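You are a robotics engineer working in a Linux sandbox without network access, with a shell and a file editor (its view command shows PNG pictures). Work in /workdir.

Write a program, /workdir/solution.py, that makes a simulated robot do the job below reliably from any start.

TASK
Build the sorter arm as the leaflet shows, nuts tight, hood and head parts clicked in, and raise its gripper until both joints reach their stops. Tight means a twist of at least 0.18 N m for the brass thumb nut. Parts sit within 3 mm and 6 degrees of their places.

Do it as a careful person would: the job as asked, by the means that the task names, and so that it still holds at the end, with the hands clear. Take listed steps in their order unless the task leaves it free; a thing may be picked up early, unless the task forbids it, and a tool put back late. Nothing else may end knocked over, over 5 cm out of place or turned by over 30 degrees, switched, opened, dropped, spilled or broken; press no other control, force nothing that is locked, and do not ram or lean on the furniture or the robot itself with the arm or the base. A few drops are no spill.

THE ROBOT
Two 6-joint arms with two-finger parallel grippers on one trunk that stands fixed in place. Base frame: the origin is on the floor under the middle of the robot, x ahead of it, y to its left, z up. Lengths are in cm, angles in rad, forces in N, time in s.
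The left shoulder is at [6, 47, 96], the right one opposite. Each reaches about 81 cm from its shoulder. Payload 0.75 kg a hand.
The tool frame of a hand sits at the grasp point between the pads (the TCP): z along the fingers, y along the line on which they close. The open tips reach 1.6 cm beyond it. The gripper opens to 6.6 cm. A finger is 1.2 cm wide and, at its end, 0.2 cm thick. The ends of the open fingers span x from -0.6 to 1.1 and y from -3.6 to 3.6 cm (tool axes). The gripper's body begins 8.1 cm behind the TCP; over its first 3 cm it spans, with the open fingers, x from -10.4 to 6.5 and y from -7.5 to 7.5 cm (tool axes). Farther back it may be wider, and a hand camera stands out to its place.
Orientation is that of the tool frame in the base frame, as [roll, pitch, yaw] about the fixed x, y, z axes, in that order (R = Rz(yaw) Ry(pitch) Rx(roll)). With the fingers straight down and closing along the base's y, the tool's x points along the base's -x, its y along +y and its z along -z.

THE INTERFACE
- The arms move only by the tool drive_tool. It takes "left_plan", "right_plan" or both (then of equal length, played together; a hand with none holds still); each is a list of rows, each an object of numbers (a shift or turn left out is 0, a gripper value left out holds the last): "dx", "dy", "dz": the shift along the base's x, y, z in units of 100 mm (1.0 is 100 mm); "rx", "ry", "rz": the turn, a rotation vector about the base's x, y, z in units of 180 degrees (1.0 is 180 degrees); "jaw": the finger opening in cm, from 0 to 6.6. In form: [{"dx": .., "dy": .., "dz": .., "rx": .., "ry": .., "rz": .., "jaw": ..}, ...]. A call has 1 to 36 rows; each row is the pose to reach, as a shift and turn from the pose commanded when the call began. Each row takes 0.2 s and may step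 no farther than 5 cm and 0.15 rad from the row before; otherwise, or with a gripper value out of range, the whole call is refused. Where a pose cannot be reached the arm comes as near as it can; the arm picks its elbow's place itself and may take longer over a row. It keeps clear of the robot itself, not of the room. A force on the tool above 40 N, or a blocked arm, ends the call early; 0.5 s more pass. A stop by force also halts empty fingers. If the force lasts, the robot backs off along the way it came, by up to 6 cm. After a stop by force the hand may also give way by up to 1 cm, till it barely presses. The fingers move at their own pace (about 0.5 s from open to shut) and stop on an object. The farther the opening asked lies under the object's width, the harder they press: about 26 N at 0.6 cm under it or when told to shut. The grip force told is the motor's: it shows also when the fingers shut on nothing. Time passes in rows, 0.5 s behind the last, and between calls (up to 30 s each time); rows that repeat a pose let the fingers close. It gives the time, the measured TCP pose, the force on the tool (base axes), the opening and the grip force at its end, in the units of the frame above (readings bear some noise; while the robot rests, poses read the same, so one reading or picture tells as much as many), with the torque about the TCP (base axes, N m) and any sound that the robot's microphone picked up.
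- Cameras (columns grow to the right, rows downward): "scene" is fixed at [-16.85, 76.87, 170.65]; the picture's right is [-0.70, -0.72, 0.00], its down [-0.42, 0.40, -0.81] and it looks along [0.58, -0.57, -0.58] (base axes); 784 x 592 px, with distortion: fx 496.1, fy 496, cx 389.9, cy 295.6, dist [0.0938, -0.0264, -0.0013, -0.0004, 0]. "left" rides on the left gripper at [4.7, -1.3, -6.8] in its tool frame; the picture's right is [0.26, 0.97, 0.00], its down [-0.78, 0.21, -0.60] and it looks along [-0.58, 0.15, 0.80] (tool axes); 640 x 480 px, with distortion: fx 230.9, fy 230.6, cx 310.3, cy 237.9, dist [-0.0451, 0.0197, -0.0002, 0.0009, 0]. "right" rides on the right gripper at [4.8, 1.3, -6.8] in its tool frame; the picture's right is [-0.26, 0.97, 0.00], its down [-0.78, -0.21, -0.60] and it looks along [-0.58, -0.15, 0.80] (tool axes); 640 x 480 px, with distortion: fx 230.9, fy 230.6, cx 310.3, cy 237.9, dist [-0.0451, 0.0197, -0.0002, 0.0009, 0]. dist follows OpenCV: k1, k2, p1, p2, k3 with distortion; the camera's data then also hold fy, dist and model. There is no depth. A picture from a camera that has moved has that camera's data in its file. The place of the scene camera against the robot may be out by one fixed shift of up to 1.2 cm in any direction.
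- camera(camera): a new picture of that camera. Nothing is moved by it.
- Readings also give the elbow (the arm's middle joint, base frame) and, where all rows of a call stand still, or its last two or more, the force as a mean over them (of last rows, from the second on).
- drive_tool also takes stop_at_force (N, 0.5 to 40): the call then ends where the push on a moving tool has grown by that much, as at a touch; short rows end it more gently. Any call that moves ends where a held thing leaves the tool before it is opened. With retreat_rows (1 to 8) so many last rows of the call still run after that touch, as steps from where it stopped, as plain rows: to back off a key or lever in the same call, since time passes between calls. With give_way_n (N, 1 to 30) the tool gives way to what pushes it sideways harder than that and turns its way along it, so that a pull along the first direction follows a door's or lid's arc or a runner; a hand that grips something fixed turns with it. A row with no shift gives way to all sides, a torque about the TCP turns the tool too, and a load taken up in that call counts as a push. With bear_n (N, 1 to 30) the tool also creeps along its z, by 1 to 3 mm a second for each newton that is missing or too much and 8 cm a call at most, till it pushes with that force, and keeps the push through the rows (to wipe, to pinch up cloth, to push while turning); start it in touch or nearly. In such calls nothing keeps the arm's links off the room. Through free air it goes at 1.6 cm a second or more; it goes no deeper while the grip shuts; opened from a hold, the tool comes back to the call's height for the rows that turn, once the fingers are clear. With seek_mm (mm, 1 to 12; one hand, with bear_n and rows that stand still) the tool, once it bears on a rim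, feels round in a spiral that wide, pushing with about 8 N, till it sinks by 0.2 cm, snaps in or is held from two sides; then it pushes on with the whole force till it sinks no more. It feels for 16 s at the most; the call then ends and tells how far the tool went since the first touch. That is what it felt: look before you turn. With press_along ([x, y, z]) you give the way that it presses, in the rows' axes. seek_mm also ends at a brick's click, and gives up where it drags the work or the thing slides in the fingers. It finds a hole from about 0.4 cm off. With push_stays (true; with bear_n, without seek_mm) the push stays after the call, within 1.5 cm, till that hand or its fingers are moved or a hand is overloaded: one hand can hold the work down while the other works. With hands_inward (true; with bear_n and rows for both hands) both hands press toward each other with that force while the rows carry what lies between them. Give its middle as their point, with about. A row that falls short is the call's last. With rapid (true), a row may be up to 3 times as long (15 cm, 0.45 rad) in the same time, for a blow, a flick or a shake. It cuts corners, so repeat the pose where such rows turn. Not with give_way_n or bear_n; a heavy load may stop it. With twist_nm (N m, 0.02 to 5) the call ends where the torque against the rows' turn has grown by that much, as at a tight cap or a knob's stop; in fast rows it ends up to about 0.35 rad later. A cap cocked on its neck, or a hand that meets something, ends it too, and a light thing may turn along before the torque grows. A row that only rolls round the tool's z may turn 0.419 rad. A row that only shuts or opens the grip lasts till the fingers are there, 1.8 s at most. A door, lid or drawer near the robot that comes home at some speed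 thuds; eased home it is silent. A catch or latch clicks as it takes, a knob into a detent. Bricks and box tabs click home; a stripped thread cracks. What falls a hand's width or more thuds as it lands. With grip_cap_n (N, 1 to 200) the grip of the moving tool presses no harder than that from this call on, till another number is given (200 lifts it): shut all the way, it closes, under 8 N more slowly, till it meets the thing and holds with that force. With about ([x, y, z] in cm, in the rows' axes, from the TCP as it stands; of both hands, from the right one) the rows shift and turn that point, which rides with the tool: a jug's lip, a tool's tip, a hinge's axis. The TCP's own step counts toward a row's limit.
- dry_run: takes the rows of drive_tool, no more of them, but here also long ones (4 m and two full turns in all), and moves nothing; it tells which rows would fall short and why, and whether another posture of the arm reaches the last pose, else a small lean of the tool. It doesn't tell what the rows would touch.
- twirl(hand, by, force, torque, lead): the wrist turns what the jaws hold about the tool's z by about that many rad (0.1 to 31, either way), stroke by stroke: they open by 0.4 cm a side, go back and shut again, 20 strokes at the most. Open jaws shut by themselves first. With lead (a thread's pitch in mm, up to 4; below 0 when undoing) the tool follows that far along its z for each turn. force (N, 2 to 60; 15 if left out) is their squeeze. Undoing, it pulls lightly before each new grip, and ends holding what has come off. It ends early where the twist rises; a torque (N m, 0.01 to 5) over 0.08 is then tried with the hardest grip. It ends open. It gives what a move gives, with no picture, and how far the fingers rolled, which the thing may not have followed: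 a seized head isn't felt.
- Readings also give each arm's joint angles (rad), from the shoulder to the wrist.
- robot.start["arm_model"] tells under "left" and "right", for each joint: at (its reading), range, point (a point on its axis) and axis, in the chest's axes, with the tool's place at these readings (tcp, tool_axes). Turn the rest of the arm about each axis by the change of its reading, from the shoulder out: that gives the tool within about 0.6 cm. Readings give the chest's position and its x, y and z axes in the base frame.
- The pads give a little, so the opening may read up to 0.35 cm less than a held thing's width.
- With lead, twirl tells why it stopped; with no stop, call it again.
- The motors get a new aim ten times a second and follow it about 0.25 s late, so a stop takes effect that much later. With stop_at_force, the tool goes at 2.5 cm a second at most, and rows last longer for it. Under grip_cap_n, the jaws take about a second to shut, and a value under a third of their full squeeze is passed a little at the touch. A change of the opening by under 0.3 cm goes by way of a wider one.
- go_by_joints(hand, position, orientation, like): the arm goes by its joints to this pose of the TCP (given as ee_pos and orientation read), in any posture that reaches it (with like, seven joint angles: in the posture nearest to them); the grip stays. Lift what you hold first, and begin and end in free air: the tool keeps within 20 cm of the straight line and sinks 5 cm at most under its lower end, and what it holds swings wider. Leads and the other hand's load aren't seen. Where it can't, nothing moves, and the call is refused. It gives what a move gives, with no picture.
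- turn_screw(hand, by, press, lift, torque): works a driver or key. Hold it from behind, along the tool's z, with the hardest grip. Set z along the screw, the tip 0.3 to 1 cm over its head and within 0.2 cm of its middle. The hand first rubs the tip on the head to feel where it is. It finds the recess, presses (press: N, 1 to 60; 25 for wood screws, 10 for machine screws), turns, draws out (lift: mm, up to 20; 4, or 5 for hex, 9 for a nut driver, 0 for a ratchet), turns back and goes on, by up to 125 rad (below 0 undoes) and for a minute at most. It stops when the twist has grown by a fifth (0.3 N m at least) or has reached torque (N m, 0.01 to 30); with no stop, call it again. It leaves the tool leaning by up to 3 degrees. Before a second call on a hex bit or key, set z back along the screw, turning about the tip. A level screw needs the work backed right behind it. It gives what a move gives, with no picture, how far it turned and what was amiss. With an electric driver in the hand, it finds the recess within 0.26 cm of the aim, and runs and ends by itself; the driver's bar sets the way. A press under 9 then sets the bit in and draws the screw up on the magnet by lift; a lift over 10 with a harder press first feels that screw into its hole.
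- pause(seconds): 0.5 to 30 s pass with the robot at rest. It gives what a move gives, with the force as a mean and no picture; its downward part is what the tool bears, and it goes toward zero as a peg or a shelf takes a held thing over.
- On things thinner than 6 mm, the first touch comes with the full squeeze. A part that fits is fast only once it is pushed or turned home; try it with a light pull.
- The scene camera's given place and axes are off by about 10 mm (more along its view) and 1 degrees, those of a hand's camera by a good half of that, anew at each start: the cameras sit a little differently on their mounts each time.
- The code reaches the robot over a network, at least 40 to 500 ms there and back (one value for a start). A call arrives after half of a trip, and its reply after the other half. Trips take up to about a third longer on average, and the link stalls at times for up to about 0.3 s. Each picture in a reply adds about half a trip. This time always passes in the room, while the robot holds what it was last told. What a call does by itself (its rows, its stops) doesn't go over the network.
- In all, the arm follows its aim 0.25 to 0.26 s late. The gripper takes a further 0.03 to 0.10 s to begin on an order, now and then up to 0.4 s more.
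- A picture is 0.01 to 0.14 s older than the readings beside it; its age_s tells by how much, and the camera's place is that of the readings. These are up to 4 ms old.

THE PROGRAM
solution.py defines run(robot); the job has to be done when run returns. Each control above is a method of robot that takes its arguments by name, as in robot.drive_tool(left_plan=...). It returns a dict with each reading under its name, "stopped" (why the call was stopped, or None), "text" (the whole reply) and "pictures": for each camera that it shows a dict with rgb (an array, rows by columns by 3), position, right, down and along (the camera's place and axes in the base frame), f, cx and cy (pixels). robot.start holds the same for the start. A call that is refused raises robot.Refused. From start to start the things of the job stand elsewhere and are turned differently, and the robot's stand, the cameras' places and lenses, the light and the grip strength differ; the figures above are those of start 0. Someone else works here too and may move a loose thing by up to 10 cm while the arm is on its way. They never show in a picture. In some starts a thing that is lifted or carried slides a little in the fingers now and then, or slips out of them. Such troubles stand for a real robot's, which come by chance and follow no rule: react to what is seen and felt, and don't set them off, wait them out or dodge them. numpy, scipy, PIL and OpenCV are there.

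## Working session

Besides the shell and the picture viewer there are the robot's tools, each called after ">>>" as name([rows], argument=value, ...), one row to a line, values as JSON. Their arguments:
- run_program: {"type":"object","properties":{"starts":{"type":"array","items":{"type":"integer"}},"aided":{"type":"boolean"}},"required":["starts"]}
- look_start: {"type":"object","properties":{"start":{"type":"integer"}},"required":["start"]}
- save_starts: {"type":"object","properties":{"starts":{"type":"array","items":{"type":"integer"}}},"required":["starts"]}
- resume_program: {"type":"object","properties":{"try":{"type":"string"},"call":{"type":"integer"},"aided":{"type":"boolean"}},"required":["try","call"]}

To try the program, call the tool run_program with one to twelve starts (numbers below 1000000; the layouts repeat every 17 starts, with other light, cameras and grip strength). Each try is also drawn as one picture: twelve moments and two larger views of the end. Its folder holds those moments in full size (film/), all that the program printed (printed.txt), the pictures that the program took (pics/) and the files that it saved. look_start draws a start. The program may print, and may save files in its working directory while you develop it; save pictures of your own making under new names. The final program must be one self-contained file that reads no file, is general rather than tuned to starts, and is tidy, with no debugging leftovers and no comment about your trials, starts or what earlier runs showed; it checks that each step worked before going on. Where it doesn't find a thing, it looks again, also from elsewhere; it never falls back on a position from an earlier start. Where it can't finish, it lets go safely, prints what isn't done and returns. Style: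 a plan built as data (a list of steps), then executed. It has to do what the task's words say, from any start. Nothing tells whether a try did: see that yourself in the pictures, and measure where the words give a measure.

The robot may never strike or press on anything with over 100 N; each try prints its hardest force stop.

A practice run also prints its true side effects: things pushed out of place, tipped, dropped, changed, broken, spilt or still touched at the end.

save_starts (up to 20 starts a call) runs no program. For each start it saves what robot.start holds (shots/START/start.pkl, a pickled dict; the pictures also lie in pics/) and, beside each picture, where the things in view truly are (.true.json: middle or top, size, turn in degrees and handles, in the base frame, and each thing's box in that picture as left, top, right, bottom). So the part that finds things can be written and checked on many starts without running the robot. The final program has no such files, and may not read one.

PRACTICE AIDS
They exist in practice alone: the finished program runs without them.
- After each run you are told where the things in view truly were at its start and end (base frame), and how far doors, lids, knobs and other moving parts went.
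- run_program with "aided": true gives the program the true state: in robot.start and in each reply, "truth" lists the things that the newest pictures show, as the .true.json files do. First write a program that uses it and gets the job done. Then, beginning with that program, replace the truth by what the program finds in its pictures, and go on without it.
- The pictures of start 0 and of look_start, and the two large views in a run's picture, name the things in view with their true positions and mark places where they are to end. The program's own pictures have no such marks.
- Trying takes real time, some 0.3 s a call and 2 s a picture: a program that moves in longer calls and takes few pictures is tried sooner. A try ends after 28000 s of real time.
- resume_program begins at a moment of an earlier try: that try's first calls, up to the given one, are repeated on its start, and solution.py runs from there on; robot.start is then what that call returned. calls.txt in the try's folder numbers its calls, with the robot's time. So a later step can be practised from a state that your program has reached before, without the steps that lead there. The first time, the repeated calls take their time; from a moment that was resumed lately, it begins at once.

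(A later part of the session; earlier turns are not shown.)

```bash
cd /workdir; cat src/g_plan.py
```

```text
# ---------------------------------------------------------------- choosing grasps and ways

BACKDROP = Solid([slab(PLAIN, [(18, 0), (40, 0), (40, 28), (35, 28)], 1, (-24, 24))])
MAST = Solid([peg(PLAIN, 0, 0, (60, 200), 10, 8)])
HOVER, PICK_HOVER, FREE, RELAY_COST = 1.5, 4.0, 2.0, 3.0
STROKE, NUT_OPEN, NUT_HOLD = 2.2, 3.5, np.array([0, 0, 1.2])
HOOK_SPOT, HOOK_CLEAR, HOOK_BEARING, BACKED_OFF = np.array([15.9, ARM_Y, HEAD_TOP - 0.4]), 0.9, 0.15, pose((0, 0, -8))
RESTS = [seat.place[:2] for seat in (BOARD_PINS, BATTERY_BAY, CRADLES[1], *STRAP_POSTS)] + [
    (x, y) for x in (2, 5, 8, 16) for y in (5.2, 6.6)]


@dataclass(frozen=True, eq=False)
class Grasp:
    """The tool's pose in the part's frame."""
    tool: np.ndarray
    width: float
    play: float
    lean: int
    cost: float

    @property
    def wide(self):
        return min(self.width + 1.3, WIDE_OPEN)

    @property
    def loose(self):
        return min(self.width + 0.6, WIDE_OPEN)


@functools.lru_cache(maxsize=None)
def grasps_of(kind):
    """Each grip with the hand leaning about its closing line. A lean with the camera on top gives the better view."""
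    grasps = []
    for grip in kind.grips:
        leans = [lean for lean in (0, 3, 6, 10, 15, 20, 25, 30, 35, 40, 45) if lean <= grip.lean]
        for yaw, flip, spot, lean in itertools.product(grip.yaws, (-90, 90), grip.spots, leans + [-a for a in leans[1:]]):
            axes = rot_z((yaw + flip) * DEG) @ DOWN @ rot_y(lean * DEG)
            tip = spot + 0.3 * axes[:, 2] * (1, 1, 0) + UP * abs(axes[2, 0]) * (0.6 if lean > 0 else 1.0)
            cost = grip.cost + 0.1 * grip.spots.index(spot) + abs(lean) / (60 if lean > 0 else 30) + (lean / 45) ** 2
            grasps.append(Grasp(pose(tip - TIP * axes[:, 2], axes), grip.width, grip.play, lean, cost))
    return sorted(grasps, key=lambda grasp: grasp.cost)


class Room:
    """The obstacles, apart from one part that is being handled. The margins kept from them may be eased."""

    def __init__(self, bench, but=None, ease=0.0):
        self.desk, self.ease = bench.desk, ease
        self.things = [bench.base, Thing(BACKDROP, pose(bench.base.frame[:3, 3])), Thing(MAST, pose()),
                       *(part for part in bench.parts if part is not but)]

    def finger_room(self, tool, gap):
        return clearance(padded_fingers(gap), tool, self.things)

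    def body_room(self, arm, angles):
        tool, joints = arm.tool_at(angles), arm.chain.links(angles)[1]
        forearm = np.linspace(joints[2], joints[3], 16)
        return min(clearance(HAND_BODY, tool, self.things), apply(tool, HAND_BODY.corners)[:, 2].min() - self.desk - 2,
                   *(thing.solid.distance(apply(inv(thing.frame), forearm), 7).min() - 4 for thing in self.things))

    def cost(self, arm, tool, gap, rise, finger_margin):
        """How awkward it is to come down on that pose from rise above it (infinite: it can't be done)."""
        tools = [raised(tool, height) for height in (0, rise / 2, rise)]
        postures = [arm.angles_for(each) for each in tools]
        if any(angles is None for angles in postures):
            return math.inf
        body = finger = math.inf
        for each, angles in zip(tools, postures):
            body = min(body, self.body_room(arm, angles) + self.ease)
            finger = min(finger, self.finger_room(each, gap) + self.ease) if body > 0.4 else 0
            if body < 0.4 or finger < finger_margin:
                return math.inf
        limits = np.minimum(postures[0] - JOINT_LOW, JOINT_HIGH - postures[0])[[3, 4, 5]].min()
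        stretch = max(map(arm.chain.stretch, tools))
        return float(2 * ramp(body, 1.6, 0.4) + ramp(finger, finger_margin + 0.3, finger_margin)
                     + ramp(stretch, 57.5, 60.2) + 1.5 * ramp(stretch, 59.6, 60.2) + 2 * ramp(limits, 0.25, 0))

    def spare(self, arm, angles):
        """The clearance of the hand and of what it holds."""
        tool = arm.tool_at(angles)
        spare = min(self.body_room(arm, angles) + 0.5, self.finger_room(tool, round(arm.gap, 1)), apply(tool, (0, 0, TIP))[2] - self.desk - 1)
        if arm.held:
            frame = tool @ arm.in_hand
            lowest = apply(frame, arm.held.solid.corners)[:, 2].min()
            spare = min(spare, clearance(arm.held.solid, frame, self.things), lowest - self.desk - 1)
        return spare

    def way_out(self, arm, start):
        """Joint angles along the straight line on which the hand gets clear soonest."""
        tool, first, ways = arm.tool_at(start), self.spare(arm, start), []
        for slope, heading in [(0, 0), *itertools.product((0.3, 0.9), np.arange(0, 360, 45) * DEG)]:
            path, spares = [start], [first]
            while len(path) < 8 and spares[-1] < FREE:
                angles = arm.angles_for(shifted(tool, 1.2 * len(path) * unit(rot_z(heading) @ (slope, 0, 1))))
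                if angles is None:
                    break
                path.append(angles)
                spares.append(min(self.spare(arm, angles), FREE))
            ways.append((sum(FREE - spare for spare in spares) + (9 - len(path)) * (FREE - spares[-1])
                         + 10 * (first - min(spares)) + slope, path))
            if not slope and spares[-1] >= FREE and len(path) < 4:
                break
        return min(ways, key=lambda way: way[0])[1]

    def way_is_free(self, arm, path, margin):
        ends = [(arm.tool_at(end)[:3, 3], self.spare(arm, end)) for end in (path[0], path[-1])]
        for first, second in zip(path, path[1:]):
            step = difference(arm.tool_at(second), arm.tool_at(first))
            count = int((norm(step[:3]) + 15 * np.abs(second - first).max()) / 2.5) + 1
            for angles in np.linspace(first, second, count + 1)[1:]:
                place = arm.tool_at(angles)[:3, 3]
                if self.spare(arm, angles) < min(margin, *(spare - 0.2 + 0.1 * norm(place - end) for end, spare in ends)):
                    return False
        return True

    def way(self, arm, goal):
        """Joint angles that lead to the goal: out into free air, across (higher up if need be) and in."""
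        leave, enter = self.way_out(arm, arm.aim), self.way_out(arm, goal)
        ends = leave[-1], enter[-1]
        for margin in (FREE, 1.2, 0.6):
            for height, back in ((0, 0), (8, 0), (14, 0), (8, 8), (19, 0), (14, 8), (24, 0), (24, 8), (30, 4), (30, 12)):
                vias = [arm.aloft(raised(tool, max(0.0, self.desk + height - tool[2, 3])), back) for tool in map(arm.tool_at, ends)]
                if all(via is not None for via in vias) and self.way_is_free(arm, [ends[0], *vias, ends[1]], margin):
                    return [*leave, *vias, *enter[::-1]]
        raise Trouble(f'no free way for the {arm.side} arm')


def turns_of(kind, frame):
    """The poses in which the part is the same as in this one."""
    return [frame @ pose(axes=rot_z(2 * math.pi * k / kind.folds)) for k in range(kind.folds)]


def canted(kind, grasp, angle):
    """The part tipped across the closing line, as little raised as keeps its lowest edge on the seat."""
    frame = pose(axes=rot(np.cross(grasp.tool[:3, 1], UP) * angle * DEG))
    return raised(frame, -apply(frame, kind.solid.corners)[:, 2].min()) if angle else frame


@dataclass(frozen=True)
class Landing:
    """A way to put a part into its seat; cant is the part's pose relative to the seat as it is let go."""
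    cost: float
    arm: Arm
    grasp: Grasp
    cant: np.ndarray


def landings(bench, room, seat, arms, grasps):
    """The ways to put a part into its seat, the best first; tipped ones only where the hand has no room otherwise."""
    frame, found = bench.base.frame @ seat.frame, []
    for angles in ((0,), (4, -4), (7, -7), (10, -10)):
        for arm, grasp, angle in itertools.product(arms, grasps, angles):
            cant = canted(KINDS[seat.kind], grasp, angle)
            cost = room.cost(arm, frame @ cant @ grasp.tool, grasp.loose, seat.entry + HOVER, 0.05)
            if cost < math.inf:
                roll = arm.chain.sign * arm.angles_for(frame @ cant @ grasp.tool)[5]
                cost += (0.1 * abs(roll + STROKE) + max(roll, 0) + 0.1 * abs(grasp.lean)) * seat.threaded
                cost += bench.grudge(arm, grasp.tool[:3, 1])
                found.append(Landing(grasp.cost + cost + 0.3 * abs(angle), arm, grasp, cant))
        if any(landing.cost < 3.2 for landing in found):
            break
    return sorted(found, key=lambda landing: landing.cost)


def pick_cost(room, arm, kind, frame, grasp):
    """The cost of picking a part up with that grasp, and the part's pose to go by."""
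    options = []
    for turn in turns_of(kind, frame):
        tool = turn @ grasp.tool
        angles = arm.angles_for(tool)
        if angles is not None:
            options.append((0.15 * abs(angles[5]) + 0.5 * ramp(arm.chain.stretch(tool), 50, 60) + 5 * abs(tool[2, 1]), turn))
    best = math.inf, None
    for cost, turn in sorted(options, key=lambda option: option[0]):
        if cost < best[0]:
            best = min(best, (cost + room.cost(arm, turn @ grasp.tool, grasp.wide, PICK_HOVER, 0.15), turn), key=lambda option: option[0])
    return best


@dataclass(frozen=True)
class Leg:
    """One pick: the arm, the grasp, the part's pose to go by, and where to set it down if it is to be gripped anew."""
    cost: float
    arm: Arm
    grasp: Grasp
    frame: np.ndarray
    rest: np.ndarray = None


NO_LEG = Leg(math.inf, None, None, None)


def direct_leg(room, kind, frame, options, limit=math.inf):
    best = NO_LEG
    for landing in options:
        if landing.cost < min(best.cost, limit):
            cost, turn = pick_cost(room, landing.arm, kind, frame, landing.grasp)
            best = min(best, Leg(landing.cost + cost, landing.arm, landing.grasp, turn), key=lambda leg: leg.cost)
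    return best


def resting_poses(bench, room, kind):
    """Poses in which a part stands safely on something flat on the base, each with a cost for a narrow footing."""
    bottom = kind.solid.corners[kind.solid.corners[:, 2] < kind.solid.low[2] + 0.2]
    for (x, y), yaw in itertools.product(RESTS, np.arange(0, 360 / kind.folds, 30) * DEG):
        frame = bench.base.frame @ pose((x, y, 0), rot_z(yaw))
        things = [(thing.solid, inv(frame) @ thing.frame) for thing in room.things]
        for footing, cost in ((1.3, 0), (0.72, 3)):
            half_x, half_y = np.minimum(0.9 * bottom.max(0)[:2], (1.3, footing))
            feet = np.r_[rectangle((-half_x, half_x), (-half_y, half_y), 12), [(0, 0, 12)]]
            heights = np.array([12 - cast_all([(solid, shifted(at, -foot)) for solid, at in things], -UP[None])[0][0] for foot in feet])
            if np.isfinite(heights).all() and np.ptp(heights) < 0.05:
                frame = raised(frame, heights.min() - kind.solid.low[2])
                if clearance(kind.solid, raised(frame, 0.35), room.things) > 0.3:
                    yield cost, frame
                break


def relay_leg(bench, room, part, options):
    """The best pick from which the part can be set down on the base, to go on to its seat from there."""
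    picks = []
    for grasp, arm in itertools.product(grasps_of(part.kind), bench.arms):
        cost, turn = pick_cost(room, arm, part.kind, part.frame, grasp) if grasp.lean % 10 == 0 else (math.inf, None)
        if cost < math.inf:
            picks.append(Leg(grasp.cost + cost + bench.grudge(arm, grasp.tool[:3, 1]), arm, grasp, turn))
    picks.sort(key=lambda pick: pick.cost)
    best = NO_LEG
    for risk, rest in sorted(resting_poses(bench, room, part.kind), key=lambda each: each[0]) if picks else ():
        onward = risk + direct_leg(room, part.kind, rest, options, best.cost - risk - picks[0].cost - 0.3).cost
        for pick in picks:
            if onward + pick.cost < best.cost - 0.3:
                cost, turn = pick_cost(room, pick.arm, part.kind, rest, pick.grasp)
                best = min(best, Leg(onward + pick.cost + cost, pick.arm, pick.grasp, pick.frame, turn), key=lambda leg: leg.cost)
    return best


def plan_leg(bench, part, seat):
    room = Room(bench, part)
    options = landings(bench, room, seat, bench.arms, grasps_of(part.kind))
    leg = direct_leg(room, part.kind, part.frame, options)
    if options and leg.cost > options[0].cost + RELAY_COST:
        relay = relay_leg(bench, room, part, options)
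        if relay.cost + RELAY_COST / 2 < leg.cost:
            return replace(relay, cost=relay.cost + RELAY_COST / 2)
    return leg


def best_of(options, trouble):
    """The cheapest of (cost, ...) options, without its cost."""
    cost, *best = min(options, key=lambda option: option[0], default=(math.inf,))
    if cost == math.inf:
        raise Trouble(trouble)
    return best


def plan_press(bench, part):
    """The arm, and the pose in which its shut fingertips touch the middle of the part's top."""
    room = Room(bench, part)
    top = apply(part.frame, (0, 0, 12 - part.solid.cast(12 * UP, -UP[None])[0][0]))
    options = []
    for arm, yaw, lean in itertools.product(bench.arms, range(0, 360, 45), range(-30, 31, 10)):
        tool = pose(top, part.frame[:3, :3] @ rot_z(yaw * DEG) @ DOWN @ rot_y(lean * DEG)) @ pose((-0.6 * np.sign(lean), 0, -TIP))
        options.append((abs(lean) / 30 + room.cost(arm, tool, 0.0, 3.0, 0.1) + bench.grudge(arm, tool[:3, 1]), arm, tool))
    return best_of(options, 'no hand can press on it')


def spin_pose(seat_frame, axes, height=0.0):
    """The hand around a nut that is that high above its seat."""
    return pose(apply(seat_frame, (0, 0, 1.15 + 0.6 * height)), axes) @ pose(-NUT_HOLD)


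def plan_spin(bench, nut):
    """The arm, and its axes at the start of a stroke, to turn a nut by the last joint alone with as little lean as can be."""
    room, frame, options = Room(bench, nut), bench.base.frame @ nut.seat.frame, []
    for arm, lean in itertools.product(bench.arms, range(16)):
        inward = unit((arm.chain.shoulder - frame[:3, 3]) * (1, 1, 0))
        tool = spin_pose(frame, rot(np.cross(UP, inward) * lean * DEG) @ rot_z(math.atan2(-inward[1], -inward[0])) @ DOWN)
        angles = arm.angles_for(tool)
        if angles is not None:
            tool = tool @ pose(axes=rot_z(-STROKE - arm.chain.sign * angles[5]))
            costs = [room.cost(arm, tool @ pose(axes=rot_z(roll)), NUT_OPEN, 2.4, 0.0) for roll in np.linspace(0, 2 * STROKE, 7)]
            options.append((0.3 * lean + max(costs), arm, tool[:3, :3]))
    return best_of(options, 'no hand can turn it')


def hook(base, axes, shares, sink=HOOK_CLEAR):
    """The open hand with its lower fingertip that far under the head's plate; it has those axes while the head is down."""
    tip = np.array([0.5, -np.sign(axes[2, 1]) * WIDE_OPEN / 2, TIP])
    return base @ lifted(shares)[1] @ pose(HOOK_SPOT - sink * UP, axes) @ pose(-tip)


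def lift_path(shares, count):
    """The shares of the joints on the way to their stops: the upper arm gives way first."""
    between = np.array([1, shares[1]])
    return [*np.linspace(shares, between, count + 1), *np.linspace(between, np.ones(2), count + 1)[1:]]


def plan_lift(bench):
    """The arm, and its axes on the base, to lift the head from the front or from a side."""
    room, base, options = Room(bench), bench.base.frame, []
    for arm, swing, dip, flip in itertools.product(bench.arms, range(-90, 91, 15), (5, 10, 15), (90, -90)):
        axes = rot_z((180 + swing) * DEG) @ rot_y((90 + dip) * DEG) @ rot_z(flip * DEG)
        tools = [hook(base, axes, shares) for shares in lift_path(bench.shares, 2)]
        tools = [tools[0] @ BACKED_OFF, *tools, hook(base, axes, np.ones(2), -3), tools[-1] @ BACKED_OFF]
        postures = [arm.angles_for(tool) for tool in tools]
        if all(angles is not None for angles in postures) and np.abs(np.diff(postures, axis=0)).max() < 0.9:
            body = min(room.body_room(arm, angles) for angles in postures)
            finger = room.finger_room(tools[1], WIDE_OPEN)
            limits = min(np.minimum(angles - JOINT_LOW, JOINT_HIGH - angles).min() for angles in postures)
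            if body > 0.8 and finger > 0.3:
                cost = abs(dip - 10) / 15 + 2 * ramp(body, 2.5, 0.8) + 2 * ramp(finger, 0.7, 0.3) + 2 * ramp(limits, 0.3, 0)
                stretches = [arm.chain.stretch(tool) for tool in tools]
                cost += 1.5 * ramp(max(stretches), 45, 60) + 3 * ramp(min(stretches), 39, 30)
                options.append((cost + bench.grudge(arm, axes[:, 2]), arm, axes))
    return best_of(options, 'no hand reaches the head')
```

```bash
cd /workdir; sed -n 1,290p src/h_skills.py
```

```text
# ---------------------------------------------------------------- skills

# Poses to look from: (ahead, aside, heading, lean), for the base from the robot and for the parts from the base.
LOOKOUTS = ((26, 20, 0, 15), (22, 10, 0, 22), (33, 28, -25, 8), (30, 14, 0, 3))
SURVEYS = (((-11, 26, 0, 12), (-1, 44, -90, 0), (-11, 47, 0, 12), (-1, 24, 90, 0)),
           ((-16, 36, 0, 15), (-3, 56, -70, 0), (-5, 32, 0, 0), (-8, 38, 70, 0)),
           ((-18, 22, 0, 10), (-8, 36, -110, 0), (-16, 58, 0, 10), (3, 46, 30, 10)))
OFFSETS = 0.04 * np.array([(x, y, 0) for x in range(-7, 8) for y in range(-7, 8)])
LIGHT_GRIP, TIGHT = 10, 0.3


def stance(arm, place, heading, lean):
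    """A pose to look from, as near to that place as the arm reaches."""
    tool = pose(place, rot_z(heading * DEG) @ rot_y(-lean * DEG) @ DOWN)
    for _ in range(60):
        if arm.angles_for(tool) is not None and arm.chain.stretch(tool) < 59:
            return tool
        tool = shifted(tool, unit((arm.chain.shoulder - tool[:3, 3]) * (1, 1, 0)))
    raise Trouble(f'the {arm.side} arm has no pose to look from')


def squared(grasp, in_hand):
    """The part's pose in the hand once the fingers have centred it and turned it square."""
    frame = pose(axes=rot(np.cross(in_hand[:3, :3] @ grasp.tool[:3, 1], (0, 1, 0)))) @ in_hand
    return shifted(frame, (0, -apply(frame, grasp.tool[:3, 3])[1], 0))


def likeliest_offset(misses):
    """Where a guide most likely lies from its expected place, if a part didn't go in at these offsets."""
    def bell(middle, spread):
        return np.exp(-0.5 * ((OFFSETS[:, :2] - middle) ** 2).sum(1) / spread ** 2)
    return OFFSETS[np.prod([bell(0, 0.15)] + [1 - 0.7 * bell(miss, 0.08) for miss in misses], axis=0).argmax()]


def sits(step, seat):
    """Whether a part with that step from its seat is in it."""
    return norm(step[:2]) < 0.3 and step[2] < 0.45 + seat.entry * seat.threaded and norm(step[3:]) < 6 * DEG


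def nearest_turn(kind, frame, like):
    return min(turns_of(kind, frame), key=lambda turn: norm(difference(turn, like)[3:]))


class Worker(Bench):
    def __init__(self, robot):
        super().__init__(robot)
        self.views, self.patience = [], 0
        self.origin = self.lost_at = self.choice = None
        self.base_known = self.base_hidden = self.pushed = False

    # -- getting about

    def move(self, arm, tool, jaw=None):
        angles = arm.angles_for(tool)
        if angles is None:
            raise Trouble(f'the {arm.side} arm does not reach')
        stopped = arm.follow(Room(self, arm.held).way(arm, angles) if self.base_known else [angles], jaw=jaw)
        if stopped:
            raise Trouble(stopped)

    def park(self, arm):
        home = stance(arm, (26, 40 * arm.sign, 106), 0, 0)
        if norm(difference(arm.tool, home)[:3]) > 6:
            self.move(arm, home)

    def travel(self, arm, tool, jaw=None):
        self.park(self.arms[arm is self.arms[0]])
        self.move(arm, tool, jaw)

    # -- finding things

    def lookout(self, arm, ahead, aside, heading, lean):
        return stance(arm, (ahead, aside * arm.sign + 3, 105), heading * arm.sign, lean)

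    def find_base(self):
        """Learns how each camera sits on its hand, and where the base stands."""
        for place in LOOKOUTS:
            for arm in self.arms:
                self.move(arm, self.lookout(arm, *place), WIDE_OPEN)
            self.views = [self.look(arm, wide=True) for arm in self.arms]
            for view in self.views:
                view.arm.mount = inv(fit_mount(view).frame)
                if self.base_known and self.sight_base(view) or self.search_base(view):
                    self.base_known = True
            if self.base_known:
                return
        raise Trouble('the base is not to be seen')

    def can_look_from(self, arm, tool):
        return Room(self, arm.held).spare(arm, arm.angles_for(tool)) > 1.5

    def find_base_again(self):
        for place, arm in itertools.product(LOOKOUTS, self.arms):
            if not arm.held and self.can_look_from(arm, self.lookout(arm, *place)):
                self.travel(arm, self.lookout(arm, *place), WIDE_OPEN)
                view = self.look(arm)
                fit = self.fit_base(view)
                if self.sight_base(view) if fit and fit.score > 0.55 else self.search_base(view):
                    return
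        raise Trouble('the base is not to be seen')

    def sweep(self, arm, places):
        """Looks over the desk on that arm's side of the base."""
        views = []
        for ahead, aside, heading, lean in places:
            x, y = self.base.frame[:2, 3]
            self.move(arm, stance(arm, (x + ahead, y + aside * arm.sign, 100), heading * arm.sign, lean), WIDE_OPEN)
            views.append(self.look(arm, wide=True))
            self.sight_base(views[-1])
        return views

    def survey(self):
        for places in SURVEYS[:2]:
            if self.missing():
                self.views += [view for arm in self.arms for view in self.sweep(arm, places)]
                self.take_stock(self.views)
                note('stock', len(self.parts), *[p.kind.name for p in self.parts if check_truth(self, p) > 1.5])  # dev

    def search_seat(self, seat):
        """Looks whether a part that was lost lies in its seat."""
        kind = KINDS[seat.kind]
        for landing in landings(self, Room(self), seat, self.arms, grasps_of(kind))[:1]:
            arm, part = landing.arm, Thing(kind.solid, self.base.frame @ seat.frame, kind)
            self.parts.append(part)
            self.travel(arm, raised(part.frame @ landing.cant @ landing.grasp.tool, seat.entry + HOVER), landing.grasp.wide)
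            view = self.look(arm)
            self.sight_base(view)
            fit = self.sight_part(view, part, 1.2)
            note(' in seat?', fit and fit.merit, self.offset_of(part, seat), true_error(self, part, seat.frame))  # dev
            if not fit or fit.merit < 0.45:
                self.parts.remove(part)
            elif sits(self.offset_of(part, seat), seat):
                self.register(part, seat)

    def search(self, seat):
        """Looks for a missing part, first where it was lost."""
        kind, lost_at, self.lost_at = KINDS[seat.kind], self.lost_at, None
        if lost_at is not None and norm((lost_at - apply(self.base.frame, seat.place))[:2]) < 6:
            self.search_seat(seat)
        arms = self.arms[::-1] if lost_at is not None and lost_at[1] < self.base.frame[1, 3] else self.arms
        views = {arm: [] for arm in arms}
        for places, arm in itertools.product(SURVEYS, arms):
            if kind in self.missing():
                self.park(self.arms[arm is self.arms[0]])
                views[arm] += self.sweep(arm, places)
                for part in [part for part in self.parts if not part.seat]:
                    if self.weigh(views[arm], part.kind, part.frame, [self.base])[0] < 0.25:
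                        self.parts.remove(part)
                self.take_stock(views[arm], 28)
                note('stock', len(self.parts), *[p.kind.name for p in self.parts if check_truth(self, p) > 1.5])  # dev
        if not self.loose(kind) and not self.part_in(seat):
            raise Trouble(f'the {kind.name} is not to be seen')

    def lose(self, part, trouble):
        self.parts.remove(part)
        self.lost_at = part.frame[:3, 3]
        self.renew_landmarks()
        raise Trouble(f'the {part.kind.name} {trouble}')

    def close_look(self, arm, part, slack):
        view = self.look(arm)
        fit = self.sight_part(view, part, slack)
        if not fit:
            self.mistakes.append((part.kind, part.frame[:3, 3]))
            self.lose(part, 'is not where it was')
        return view, fit

    # -- taking and placing

    def pick(self, part, leg):
        arm, grasp = leg.arm, leg.grasp
        part.frame, self.choice = leg.frame, (arm, grasp.tool[:3, 1])
        self.travel(arm, raised(part.frame @ grasp.tool, PICK_HOVER), grasp.wide)
        self.close_look(arm, part, 1.2)
        if tilt_of(inv(leg.frame) @ part.frame) > 10 * DEG and part.surprises < 2:
            part.surprises += 1
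            raise Trouble(f'the {part.kind.name} lies tilted')
        arm.glide(raised(part.frame @ grasp.tool, PICK_HOVER - 1.5), raised(part.frame @ grasp.tool, 1.8))
        view, fit = self.close_look(arm, part, 0.4)
        self.check_turn(view, part, fit)
        for _ in range(3):
            goal = part.frame @ grasp.tool
            arm.settle(raised(goal, 1.5), 0.12, 2)
            arm.glide(goal, free=False)
            view, fit = self.close_look(arm, part, 0.25)
            error = difference(inv(part.frame @ grasp.tool) @ arm.tool, np.eye(4))
            note(' at', fit.merit, error)  # dev
            if (np.abs(error) < (0.2, 0.3, 0.2, 0.06, 0.06, 0.08)).all():
                break
        self.check_turn(view, part, fit)
        arm.grip(0.0)
        if not -0.45 < arm.gap - grasp.width < grasp.play:
            note(' gap', arm.gap - grasp.width)  # dev
            arm.grip(grasp.wide)
            raise Trouble(f'the fingers did not close on the {part.kind.name}')
        arm.hold(part, grasp, squared(grasp, inv(arm.tool) @ part.frame))
        self.origin, self.patience = part.frame, len(self.setbacks) + 2
        arm.rise(PICK_HOVER)
        self.check_hold(arm)
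        fit = self.sight_held(self.look(arm))
        note(' held', fit.merit, fit.step, arm.gap - grasp.width)  # dev

    def check_hold(self, arm):
        part = arm.held
        if part and arm.gap < arm.grasp.width - 0.7:
            part.frame, arm.held = arm.tool @ arm.in_hand, None
            self.lose(part, 'slipped out of the fingers')

    def sight_work(self, arm, target, touching=False):
        """Looks at the base and the held part; gives the part's step from its target in the base's frame."""
        self.check_hold(arm)
        view = self.look(arm)
        base = self.fit_base(view) if touching else self.sight_base(view)
        if not (base or touching or self.base_hidden):
            self.base_hidden = True
            raise Trouble('the base is not where it was')
        held = self.sight_held(view)
        frame = view.eye @ base.frame if touching and base and base.score > 0.45 else self.base.frame
        error = difference(inv(frame) @ arm.held.frame, target)
        note('  touch' if touching else '  see', base and base.score, held.merit, error, true_error(self, arm.held, target), f'F{arm.force[2]:.0f}')  # dev
        return error

    def tool_for(self, arm, target, height=0.0):
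        return raised(self.base.frame @ target @ inv(arm.in_hand), height)

    def align(self, arm, target, height):
        for _ in range(3):
            arm.settle(self.tool_for(arm, target, height))
            before = self.tool_for(arm, target)
            self.sight_work(arm, target)
            if norm(difference(self.tool_for(arm, target), before) * (1, 1, 0.5, 6, 6, 6)) < 0.12:
                break

    def lower(self, arm, target, entry, sunk, play=0.7):
        """Brings the held part down to within play of its target and less than sunk above it, through guides that begin at entry."""
        self.travel(arm, self.tool_for(arm, target, entry + HOVER))
        self.sight_work(arm, target)
        clicks, misses = self.clicks, []
        for _ in range(7):
            aim = shifted(target, likeliest_offset(misses) * min(1.0, play / 0.4))
            self.align(arm, aim, entry + 0.6)
            arm.touch_down(self.tool_for(arm, aim, entry - 0.4), entry + 0.6)
            error = self.sight_work(arm, target, touching=True)
            if self.clicks > clicks or error[2] < sunk and norm(error[:2]) < play:
                return
            misses.append(error[:2])
            arm.relax()
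            if self.clicks > clicks:
                return
        raise Trouble(f'the {arm.held.kind.name} does not go into its place')

    def let_go(self, arm):
        arm.relax()
        arm.held.frame = arm.tool @ arm.in_hand
        arm.grip(max(arm.gap, arm.grasp.width) + 0.6)
        arm.held = None
        if arm.rise(3.0):
            arm.rise(2.0)

    def put_back(self, arm):
        """Sets the held part down where it was picked up."""
        goal = self.origin @ inv(arm.in_hand)
        self.travel(arm, raised(goal, 2.0))
        self.check_hold(arm)
        arm.touch_down(raised(goal, 0.2), 1.2)
        self.let_go(arm)

    def is_filled(self, seat):
        """Whether a part sits there, once any missing part of that kind has been looked for."""
        if not self.part_in(seat) and KINDS[seat.kind] in self.missing():
            self.search(seat)
        return self.part_in(seat) is not None

    def landings_for(self, arm, seat):
        """The ways into the seat with the part held as it is."""
        return landings(self, Room(self, arm.held, 0.25), seat, [arm], [replace(arm.grasp, tool=inv(arm.in_hand))])

    def fetch(self, seat):
        """Gets a part for the seat into a hand that can put it there, if need be by way of a rest on the base."""
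        kind = KINDS[seat.kind]
        for arm in self.arms:
            if arm.held:
                if self.landings_for(arm, seat) and len(self.setbacks) < self.patience:
                    return self.landings_for(arm, seat)[0]
                self.put_back(arm)
        parts = self.loose(kind)
        for _ in range(3):
            legs = [(plan_leg(self, part, seat), part) for part in parts]
```

```bash
cd /workdir; sed -n 291,530p src/h_skills.py; cat src/i_main.py
```

```text
            leg, part = best_of([(leg.cost, leg, part) for leg, part in legs], f'no hand can take the {kind.name}')
            note(seat.kind, leg.arm.side, describe(leg.grasp), leg.cost, 'relay' * (leg.rest is not None))  # dev
            self.pick(part, leg)
            if leg.rest is not None:
                self.lower(leg.arm, inv(self.base.frame) @ leg.rest, 0.5, 0.3)
                self.let_go(leg.arm)
            elif self.landings_for(leg.arm, seat):
                return self.landings_for(leg.arm, seat)[0]
            else:
                self.setbacks.append(self.choice)
                self.put_back(leg.arm)
            parts = [part]
        raise Trouble(f'no hand can bring the {kind.name} to its place')

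    def offset_of(self, part, seat):
        return difference(nearest_turn(part.kind, inv(self.base.frame) @ part.frame, seat.frame), seat.frame)

    def inspect(self, arm, part, seat):
        """Looks at a part that is on the base; gives its step from the seat, or None if it isn't seen there."""
        view = self.look(arm)
        self.sight_base(view)
        fit = self.sight_part(view, part, 0.3)
        note(' done', fit and fit.merit, self.offset_of(part, seat), true_error(self, part, seat.frame))  # dev
        return fit and self.offset_of(part, seat)

    def register(self, part, seat):
        """Notes the part as being in its seat, where its guides leave it little play."""
        play = np.array([0.1, 0.1, 0, 0, 0, 0.02])
        step = np.clip(self.offset_of(part, seat), -play, play + (0, 0, seat.entry * seat.threaded, 0, 0, 0))
        part.frame, part.seat = self.base.frame @ nudged(seat.frame, step), seat
        self.renew_landmarks()

    def put(self, seat):
        if self.is_filled(seat):
            return
        landing = self.fetch(seat)
        arm, part = landing.arm, landing.arm.held
        mark('held')  # dev
        clicks = self.clicks + 1
        self.lower(arm, seat.frame @ landing.cant, seat.entry, seat.sunk)
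        if seat.clicks and not tilt_of(landing.cant):
            self.push_home(arm, self.tool_for(arm, seat.frame), clicks)
        self.let_go(arm)
        part.frame = self.base.frame @ seat.frame
        step = self.inspect(arm, part, seat)
        if step is None:
            self.lose(part, 'is not seen in its place')
        if not sits(step, seat):
            raise Trouble(f'the {seat.kind} does not sit in its place')
        self.register(part, seat)

    # -- fastening

    def push_home(self, arm, goal, clicks):
        """Pushes on beneath the goal, ever harder, till so many parts have clicked in."""
        for depth in np.arange(0.4, 3.3, 0.4):
            if self.clicks >= clicks or arm.force[2] > 28 or arm.glide(raised(goal, -depth), pace=0.6, free=False):
                break
            note('  push', depth, arm.force, difference(arm.tool, goal))  # dev

    def click(self, seat):
        """Presses on the part, and then on those before it, till each of them has been heard to click in."""
        parts = [part for part in self.parts if part.seat and part.seat.clicks]
        for part in sorted(parts, key=lambda part: norm(np.subtract(part.seat.place, seat.place))):
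            if self.clicks < len(parts):
                arm, goal = plan_press(self, part)
                self.choice = arm, goal[:3, 1]
                note('press', part.kind.name, arm.side, tilt_of(goal @ pose(axes=DOWN)) / DEG)  # dev
                self.travel(arm, raised(goal, 2.5), 0.0)
                self.sight_base(self.look(arm))
                arm, goal = plan_press(self, part)
                arm.settle(raised(goal, 0.8), 0.15)
                self.push_home(arm, raised(goal, 0.2), self.clicks + 1)
                arm.glide(raised(goal, 2.5))
        if self.clicks < len(parts):
            raise Trouble(f'the {seat.kind} does not click in')

    def start_nut(self, seat):
        """Sets a nut on its stud and turns it, pressing lightly, till it withstands a light pull."""
        if self.is_filled(seat):
            return
        arm = self.fetch(seat).arm
        nut, top = arm.held, raised(seat.frame, seat.entry - 0.1)
        mark('held')  # dev
        self.lower(arm, top, 0.1, 0.25, 0.19)
        say(self, arm, 'on', seat)  # dev
        while arm.rolled < STROKE - 0.3 and apply(inv(self.base.frame @ seat.frame) @ arm.tool, NUT_HOLD)[2] > 0.85:
            stopped = arm.roll(min(STROKE / 2, STROKE - arm.rolled), twist_nm=0.15)
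            say(self, arm, 'first', seat)  # dev
            if stopped:
                break
        self.check_hold(arm)
        arm.hold(nut, arm.grasp, inv(arm.tool) @ self.base.frame @ top)
        self.sight_work(arm, top, touching=True)
        arm.relax()
        say(self, arm, 'relaxed', seat)  # dev
        arm.follow([arm.aloft(raised(arm.tool, 0.6))], 0.6, free=False)
        say(self, arm, 'pulled', seat)  # dev
        step = self.sight_work(arm, top, touching=True)
        if norm(step[:2]) > 0.25 or step[2] > 0.2:
            raise Trouble('the nut does not take the thread')
        self.let_go(arm)
        nut.frame = self.base.frame @ top
        self.register(nut, seat)

    def nut_height(self, arm, nut):
        step = self.inspect(arm, nut, nut.seat)
        if step is None or norm(step[:2]) > 0.5:
            self.lose(nut, 'is not seen on its stud')
        self.register(nut, nut.seat)
        return step[2]

    def tighten(self, seat):
        """Runs the nut down in strokes with a light grip, then draws it tight with a hard one."""
        self.start_nut(seat)
        nut = self.part_in(seat)
        arm, axes = plan_spin(self, nut)
        note('spin', arm.side, tilt_of(pose(axes=axes @ DOWN)) / DEG)  # dev

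        def poise():
            return spin_pose(self.base.frame @ seat.frame, axes, self.offset_of(nut, seat)[2])

        def astray():
            return norm(apply(arm.tool, NUT_HOLD) - apply(poise(), NUT_HOLD))

        self.travel(arm, raised(poise(), 2.0), NUT_OPEN)
        resists = False
        for _ in range(24):
            height = self.nut_height(arm, nut)
            if astray() > 0.2:
                arm.settle(poise(), 0.1)
                arm.relax(arm.aim)
            if resists and height < 0.2 and self.draw_tight(arm):
                arm.rise(3.0)
                return
            arm.grip(0.0, LIGHT_GRIP)
            say(self, arm, 'shut', seat)  # dev
            resists = False
            while arm.gap > 2.2 and not resists and arm.rolled < STROKE - 0.5 and astray() < 0.45:
                resists = arm.roll(min(STROKE, STROKE - arm.rolled), twist_nm=0.1) is not None or arm.twist > 0.1
                say(self, arm, 'roll', seat)  # dev
            arm.grip(NUT_OPEN)
            if astray() > 0.35:
                arm.rise(1.8)
            arm.roll(-STROKE - arm.rolled)
        raise Trouble('the nut does not get tight')

    def draw_tight(self, arm):
        arm.grip(0.0)
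        for _ in range(18):
            if arm.gap < 2.2 or arm.twist > TIGHT or arm.roll(0.03, rest=4):
                break
            note('  tight', f'{arm.angles[5]:.3f} lag {arm.angles[5] - arm.aim[5]:.3f} tw {arm.twist:.3f}', arm.gap, arm.force)  # dev
        tight = arm.gap > 2.2 and arm.twist > TIGHT
        arm.relax()
        arm.grip(NUT_OPEN)
        return tight

    # -- raising

    def push_to_stops(self, arm, axes):
        """Pushes on beyond the end of the lift till the hand gets no farther, and no harder than the base stays put."""
        normal = (self.base.frame @ lifted(1)[1])[:3, 2]
        end, stalls = hook(self.base.frame, axes, np.ones(2), HOOK_BEARING), 0
        for distance in np.arange(0.3, 2.8, 0.3):
            before = arm.tool
            stopped = arm.glide(hook(self.base.frame, axes, np.ones(2), HOOK_BEARING - distance), pace=0.6, free=False)
            gain, beyond = (normal @ difference(arm.tool, reference)[:3] for reference in (before, end))
            stalls = stalls + 1 if gain < 0.1 else 0
            self.look(arm)  # dev
            note(' over', distance, arm.force, gain, beyond, joints_now())  # dev
            if stopped or beyond > 0.7 or beyond > -0.5 and (stalls > 2 or stalls and norm(arm.force) > 13):
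                break

    def lift_arm(self):
        """Hooks a finger under the head and lifts it till the stops hold it back."""
        arm, axes = plan_lift(self)
        self.choice = arm, axes[:, 2]
        note('lift', arm.side, axes[:, 2], axes[2, 1])  # dev

        def tool(shares, sink=HOOK_CLEAR):
            return hook(self.base.frame, axes, shares, sink)

        for backing in (BACKED_OFF, pose((0, 0, -4))):
            self.travel(arm, tool(self.shares) @ backing, WIDE_OPEN)
            view = self.look(arm)
            self.sight_base(view)
            if self.sight_head(view) < 0.4 and self.pushed:
                return
        mark('side')  # dev
        arm.settle(tool(self.shares) @ backing, 0.2, 2)
        if arm.glide(tool(self.shares)):
            raise Trouble('the finger does not get under the head')
        self.look(arm)  # dev
        note(' under', arm.force, difference(arm.tool, tool(self.shares)), joints_now())  # dev
        self.pushed = not arm.glide(*(tool(shares, HOOK_BEARING) for shares in lift_path(self.shares, 8)), pace=1.0, free=False)
        if self.pushed:
            self.push_to_stops(arm, axes)
            self.move_joints(np.ones(2))
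        else:
            self.sight_head(self.look(arm))
        arm.relax()
        arm.glide(tool(self.shares), tool(self.shares) @ BACKED_OFF)
        view = self.look(arm)
        self.sight_base(view)
        if not self.pushed or self.sight_head(view) > 0.5:
            raise Trouble('the head is not seen at the top')

    # -- after trouble

    def recover(self):
        """Notes what was tried, and makes sure of what the hands hold and of where the base is."""
        if self.choice:
            self.setbacks.append(self.choice)
        self.choice = None if not any(arm.held for arm in self.arms) else self.choice
        for arm in self.arms:
            self.check_hold(arm)
        if self.base_known:
            for arm in self.arms:
                view = self.look(arm)
                fit = self.fit_base(view)
                if fit and fit.score > 0.6 and fit.found > 60 and norm(difference(view.eye @ fit.frame, self.base.frame)[:2]) < 0.5:
                    return
            self.find_base_again()

    def stand_clear(self):
        for arm in self.arms:
            if arm.held:
                self.put_back(arm)
        for arm in self.arms:
            self.park(arm)


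# ---------------------------------------------------------------- the job

@dataclass(frozen=True)
class Step:
    goal: str
    skill: object
    seat: Seat = None


PLAN = [
    Step('base found', Worker.find_base),
    Step('parts found', Worker.survey),
    Step('turret servo in its pocket', Worker.put, TURRET_POCKET),
    Step('battery in its bay', Worker.put, BATTERY_BAY),
    *(Step(f'large servo {k} in its cradle', Worker.put, seat) for k, seat in enumerate(CRADLES, 1)),
    *(Step(f'strap {k} on its posts', Worker.put, seat) for k, seat in enumerate(STRAP_POSTS, 1)),
    *(Step(f'thumb nut {k} {goal}', skill, seat) for k, seat in enumerate(STUDS, 1)
      for goal, skill in (('on its stud', Worker.start_nut), ('tight', Worker.tighten))),
    Step('servo board on its pins', Worker.put, BOARD_PINS),
    *(Step(f'{seat.kind} {goal}', skill, seat) for seat in (HOOD_PAD, *HEAD_POCKETS)
      for goal, skill in (('in its place', Worker.put), ('clicked in', Worker.click))),
    Step('arm raised to its stops', Worker.lift_arm),
    Step('hands clear', Worker.stand_clear),
]
ATTEMPTS = 8


def carry_out(worker, step):
    worker.setbacks, worker.choice, worker.base_hidden = [], None, False
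    for attempt in range(ATTEMPTS):
        try:
            if attempt:
                worker.recover()
            step.skill(worker, *[step.seat] if step.seat else [])
            return True
        except (Trouble, worker.robot.Refused) as trouble:
            print(f'{step.goal}: {trouble}')
            note('TROUBLE', step.goal, trouble)  # dev
            mark('trouble')  # dev
    return False


def run(robot):
    worker = Worker(robot)
    for number, step in enumerate(PLAN):
        if not carry_out(worker, step):
            carry_out(worker, PLAN[-1])
            print('Not done:', ', '.join(step.goal for step in PLAN[number:-1]) or step.goal)
            return
    print('The sorter arm is built and raised.')
```

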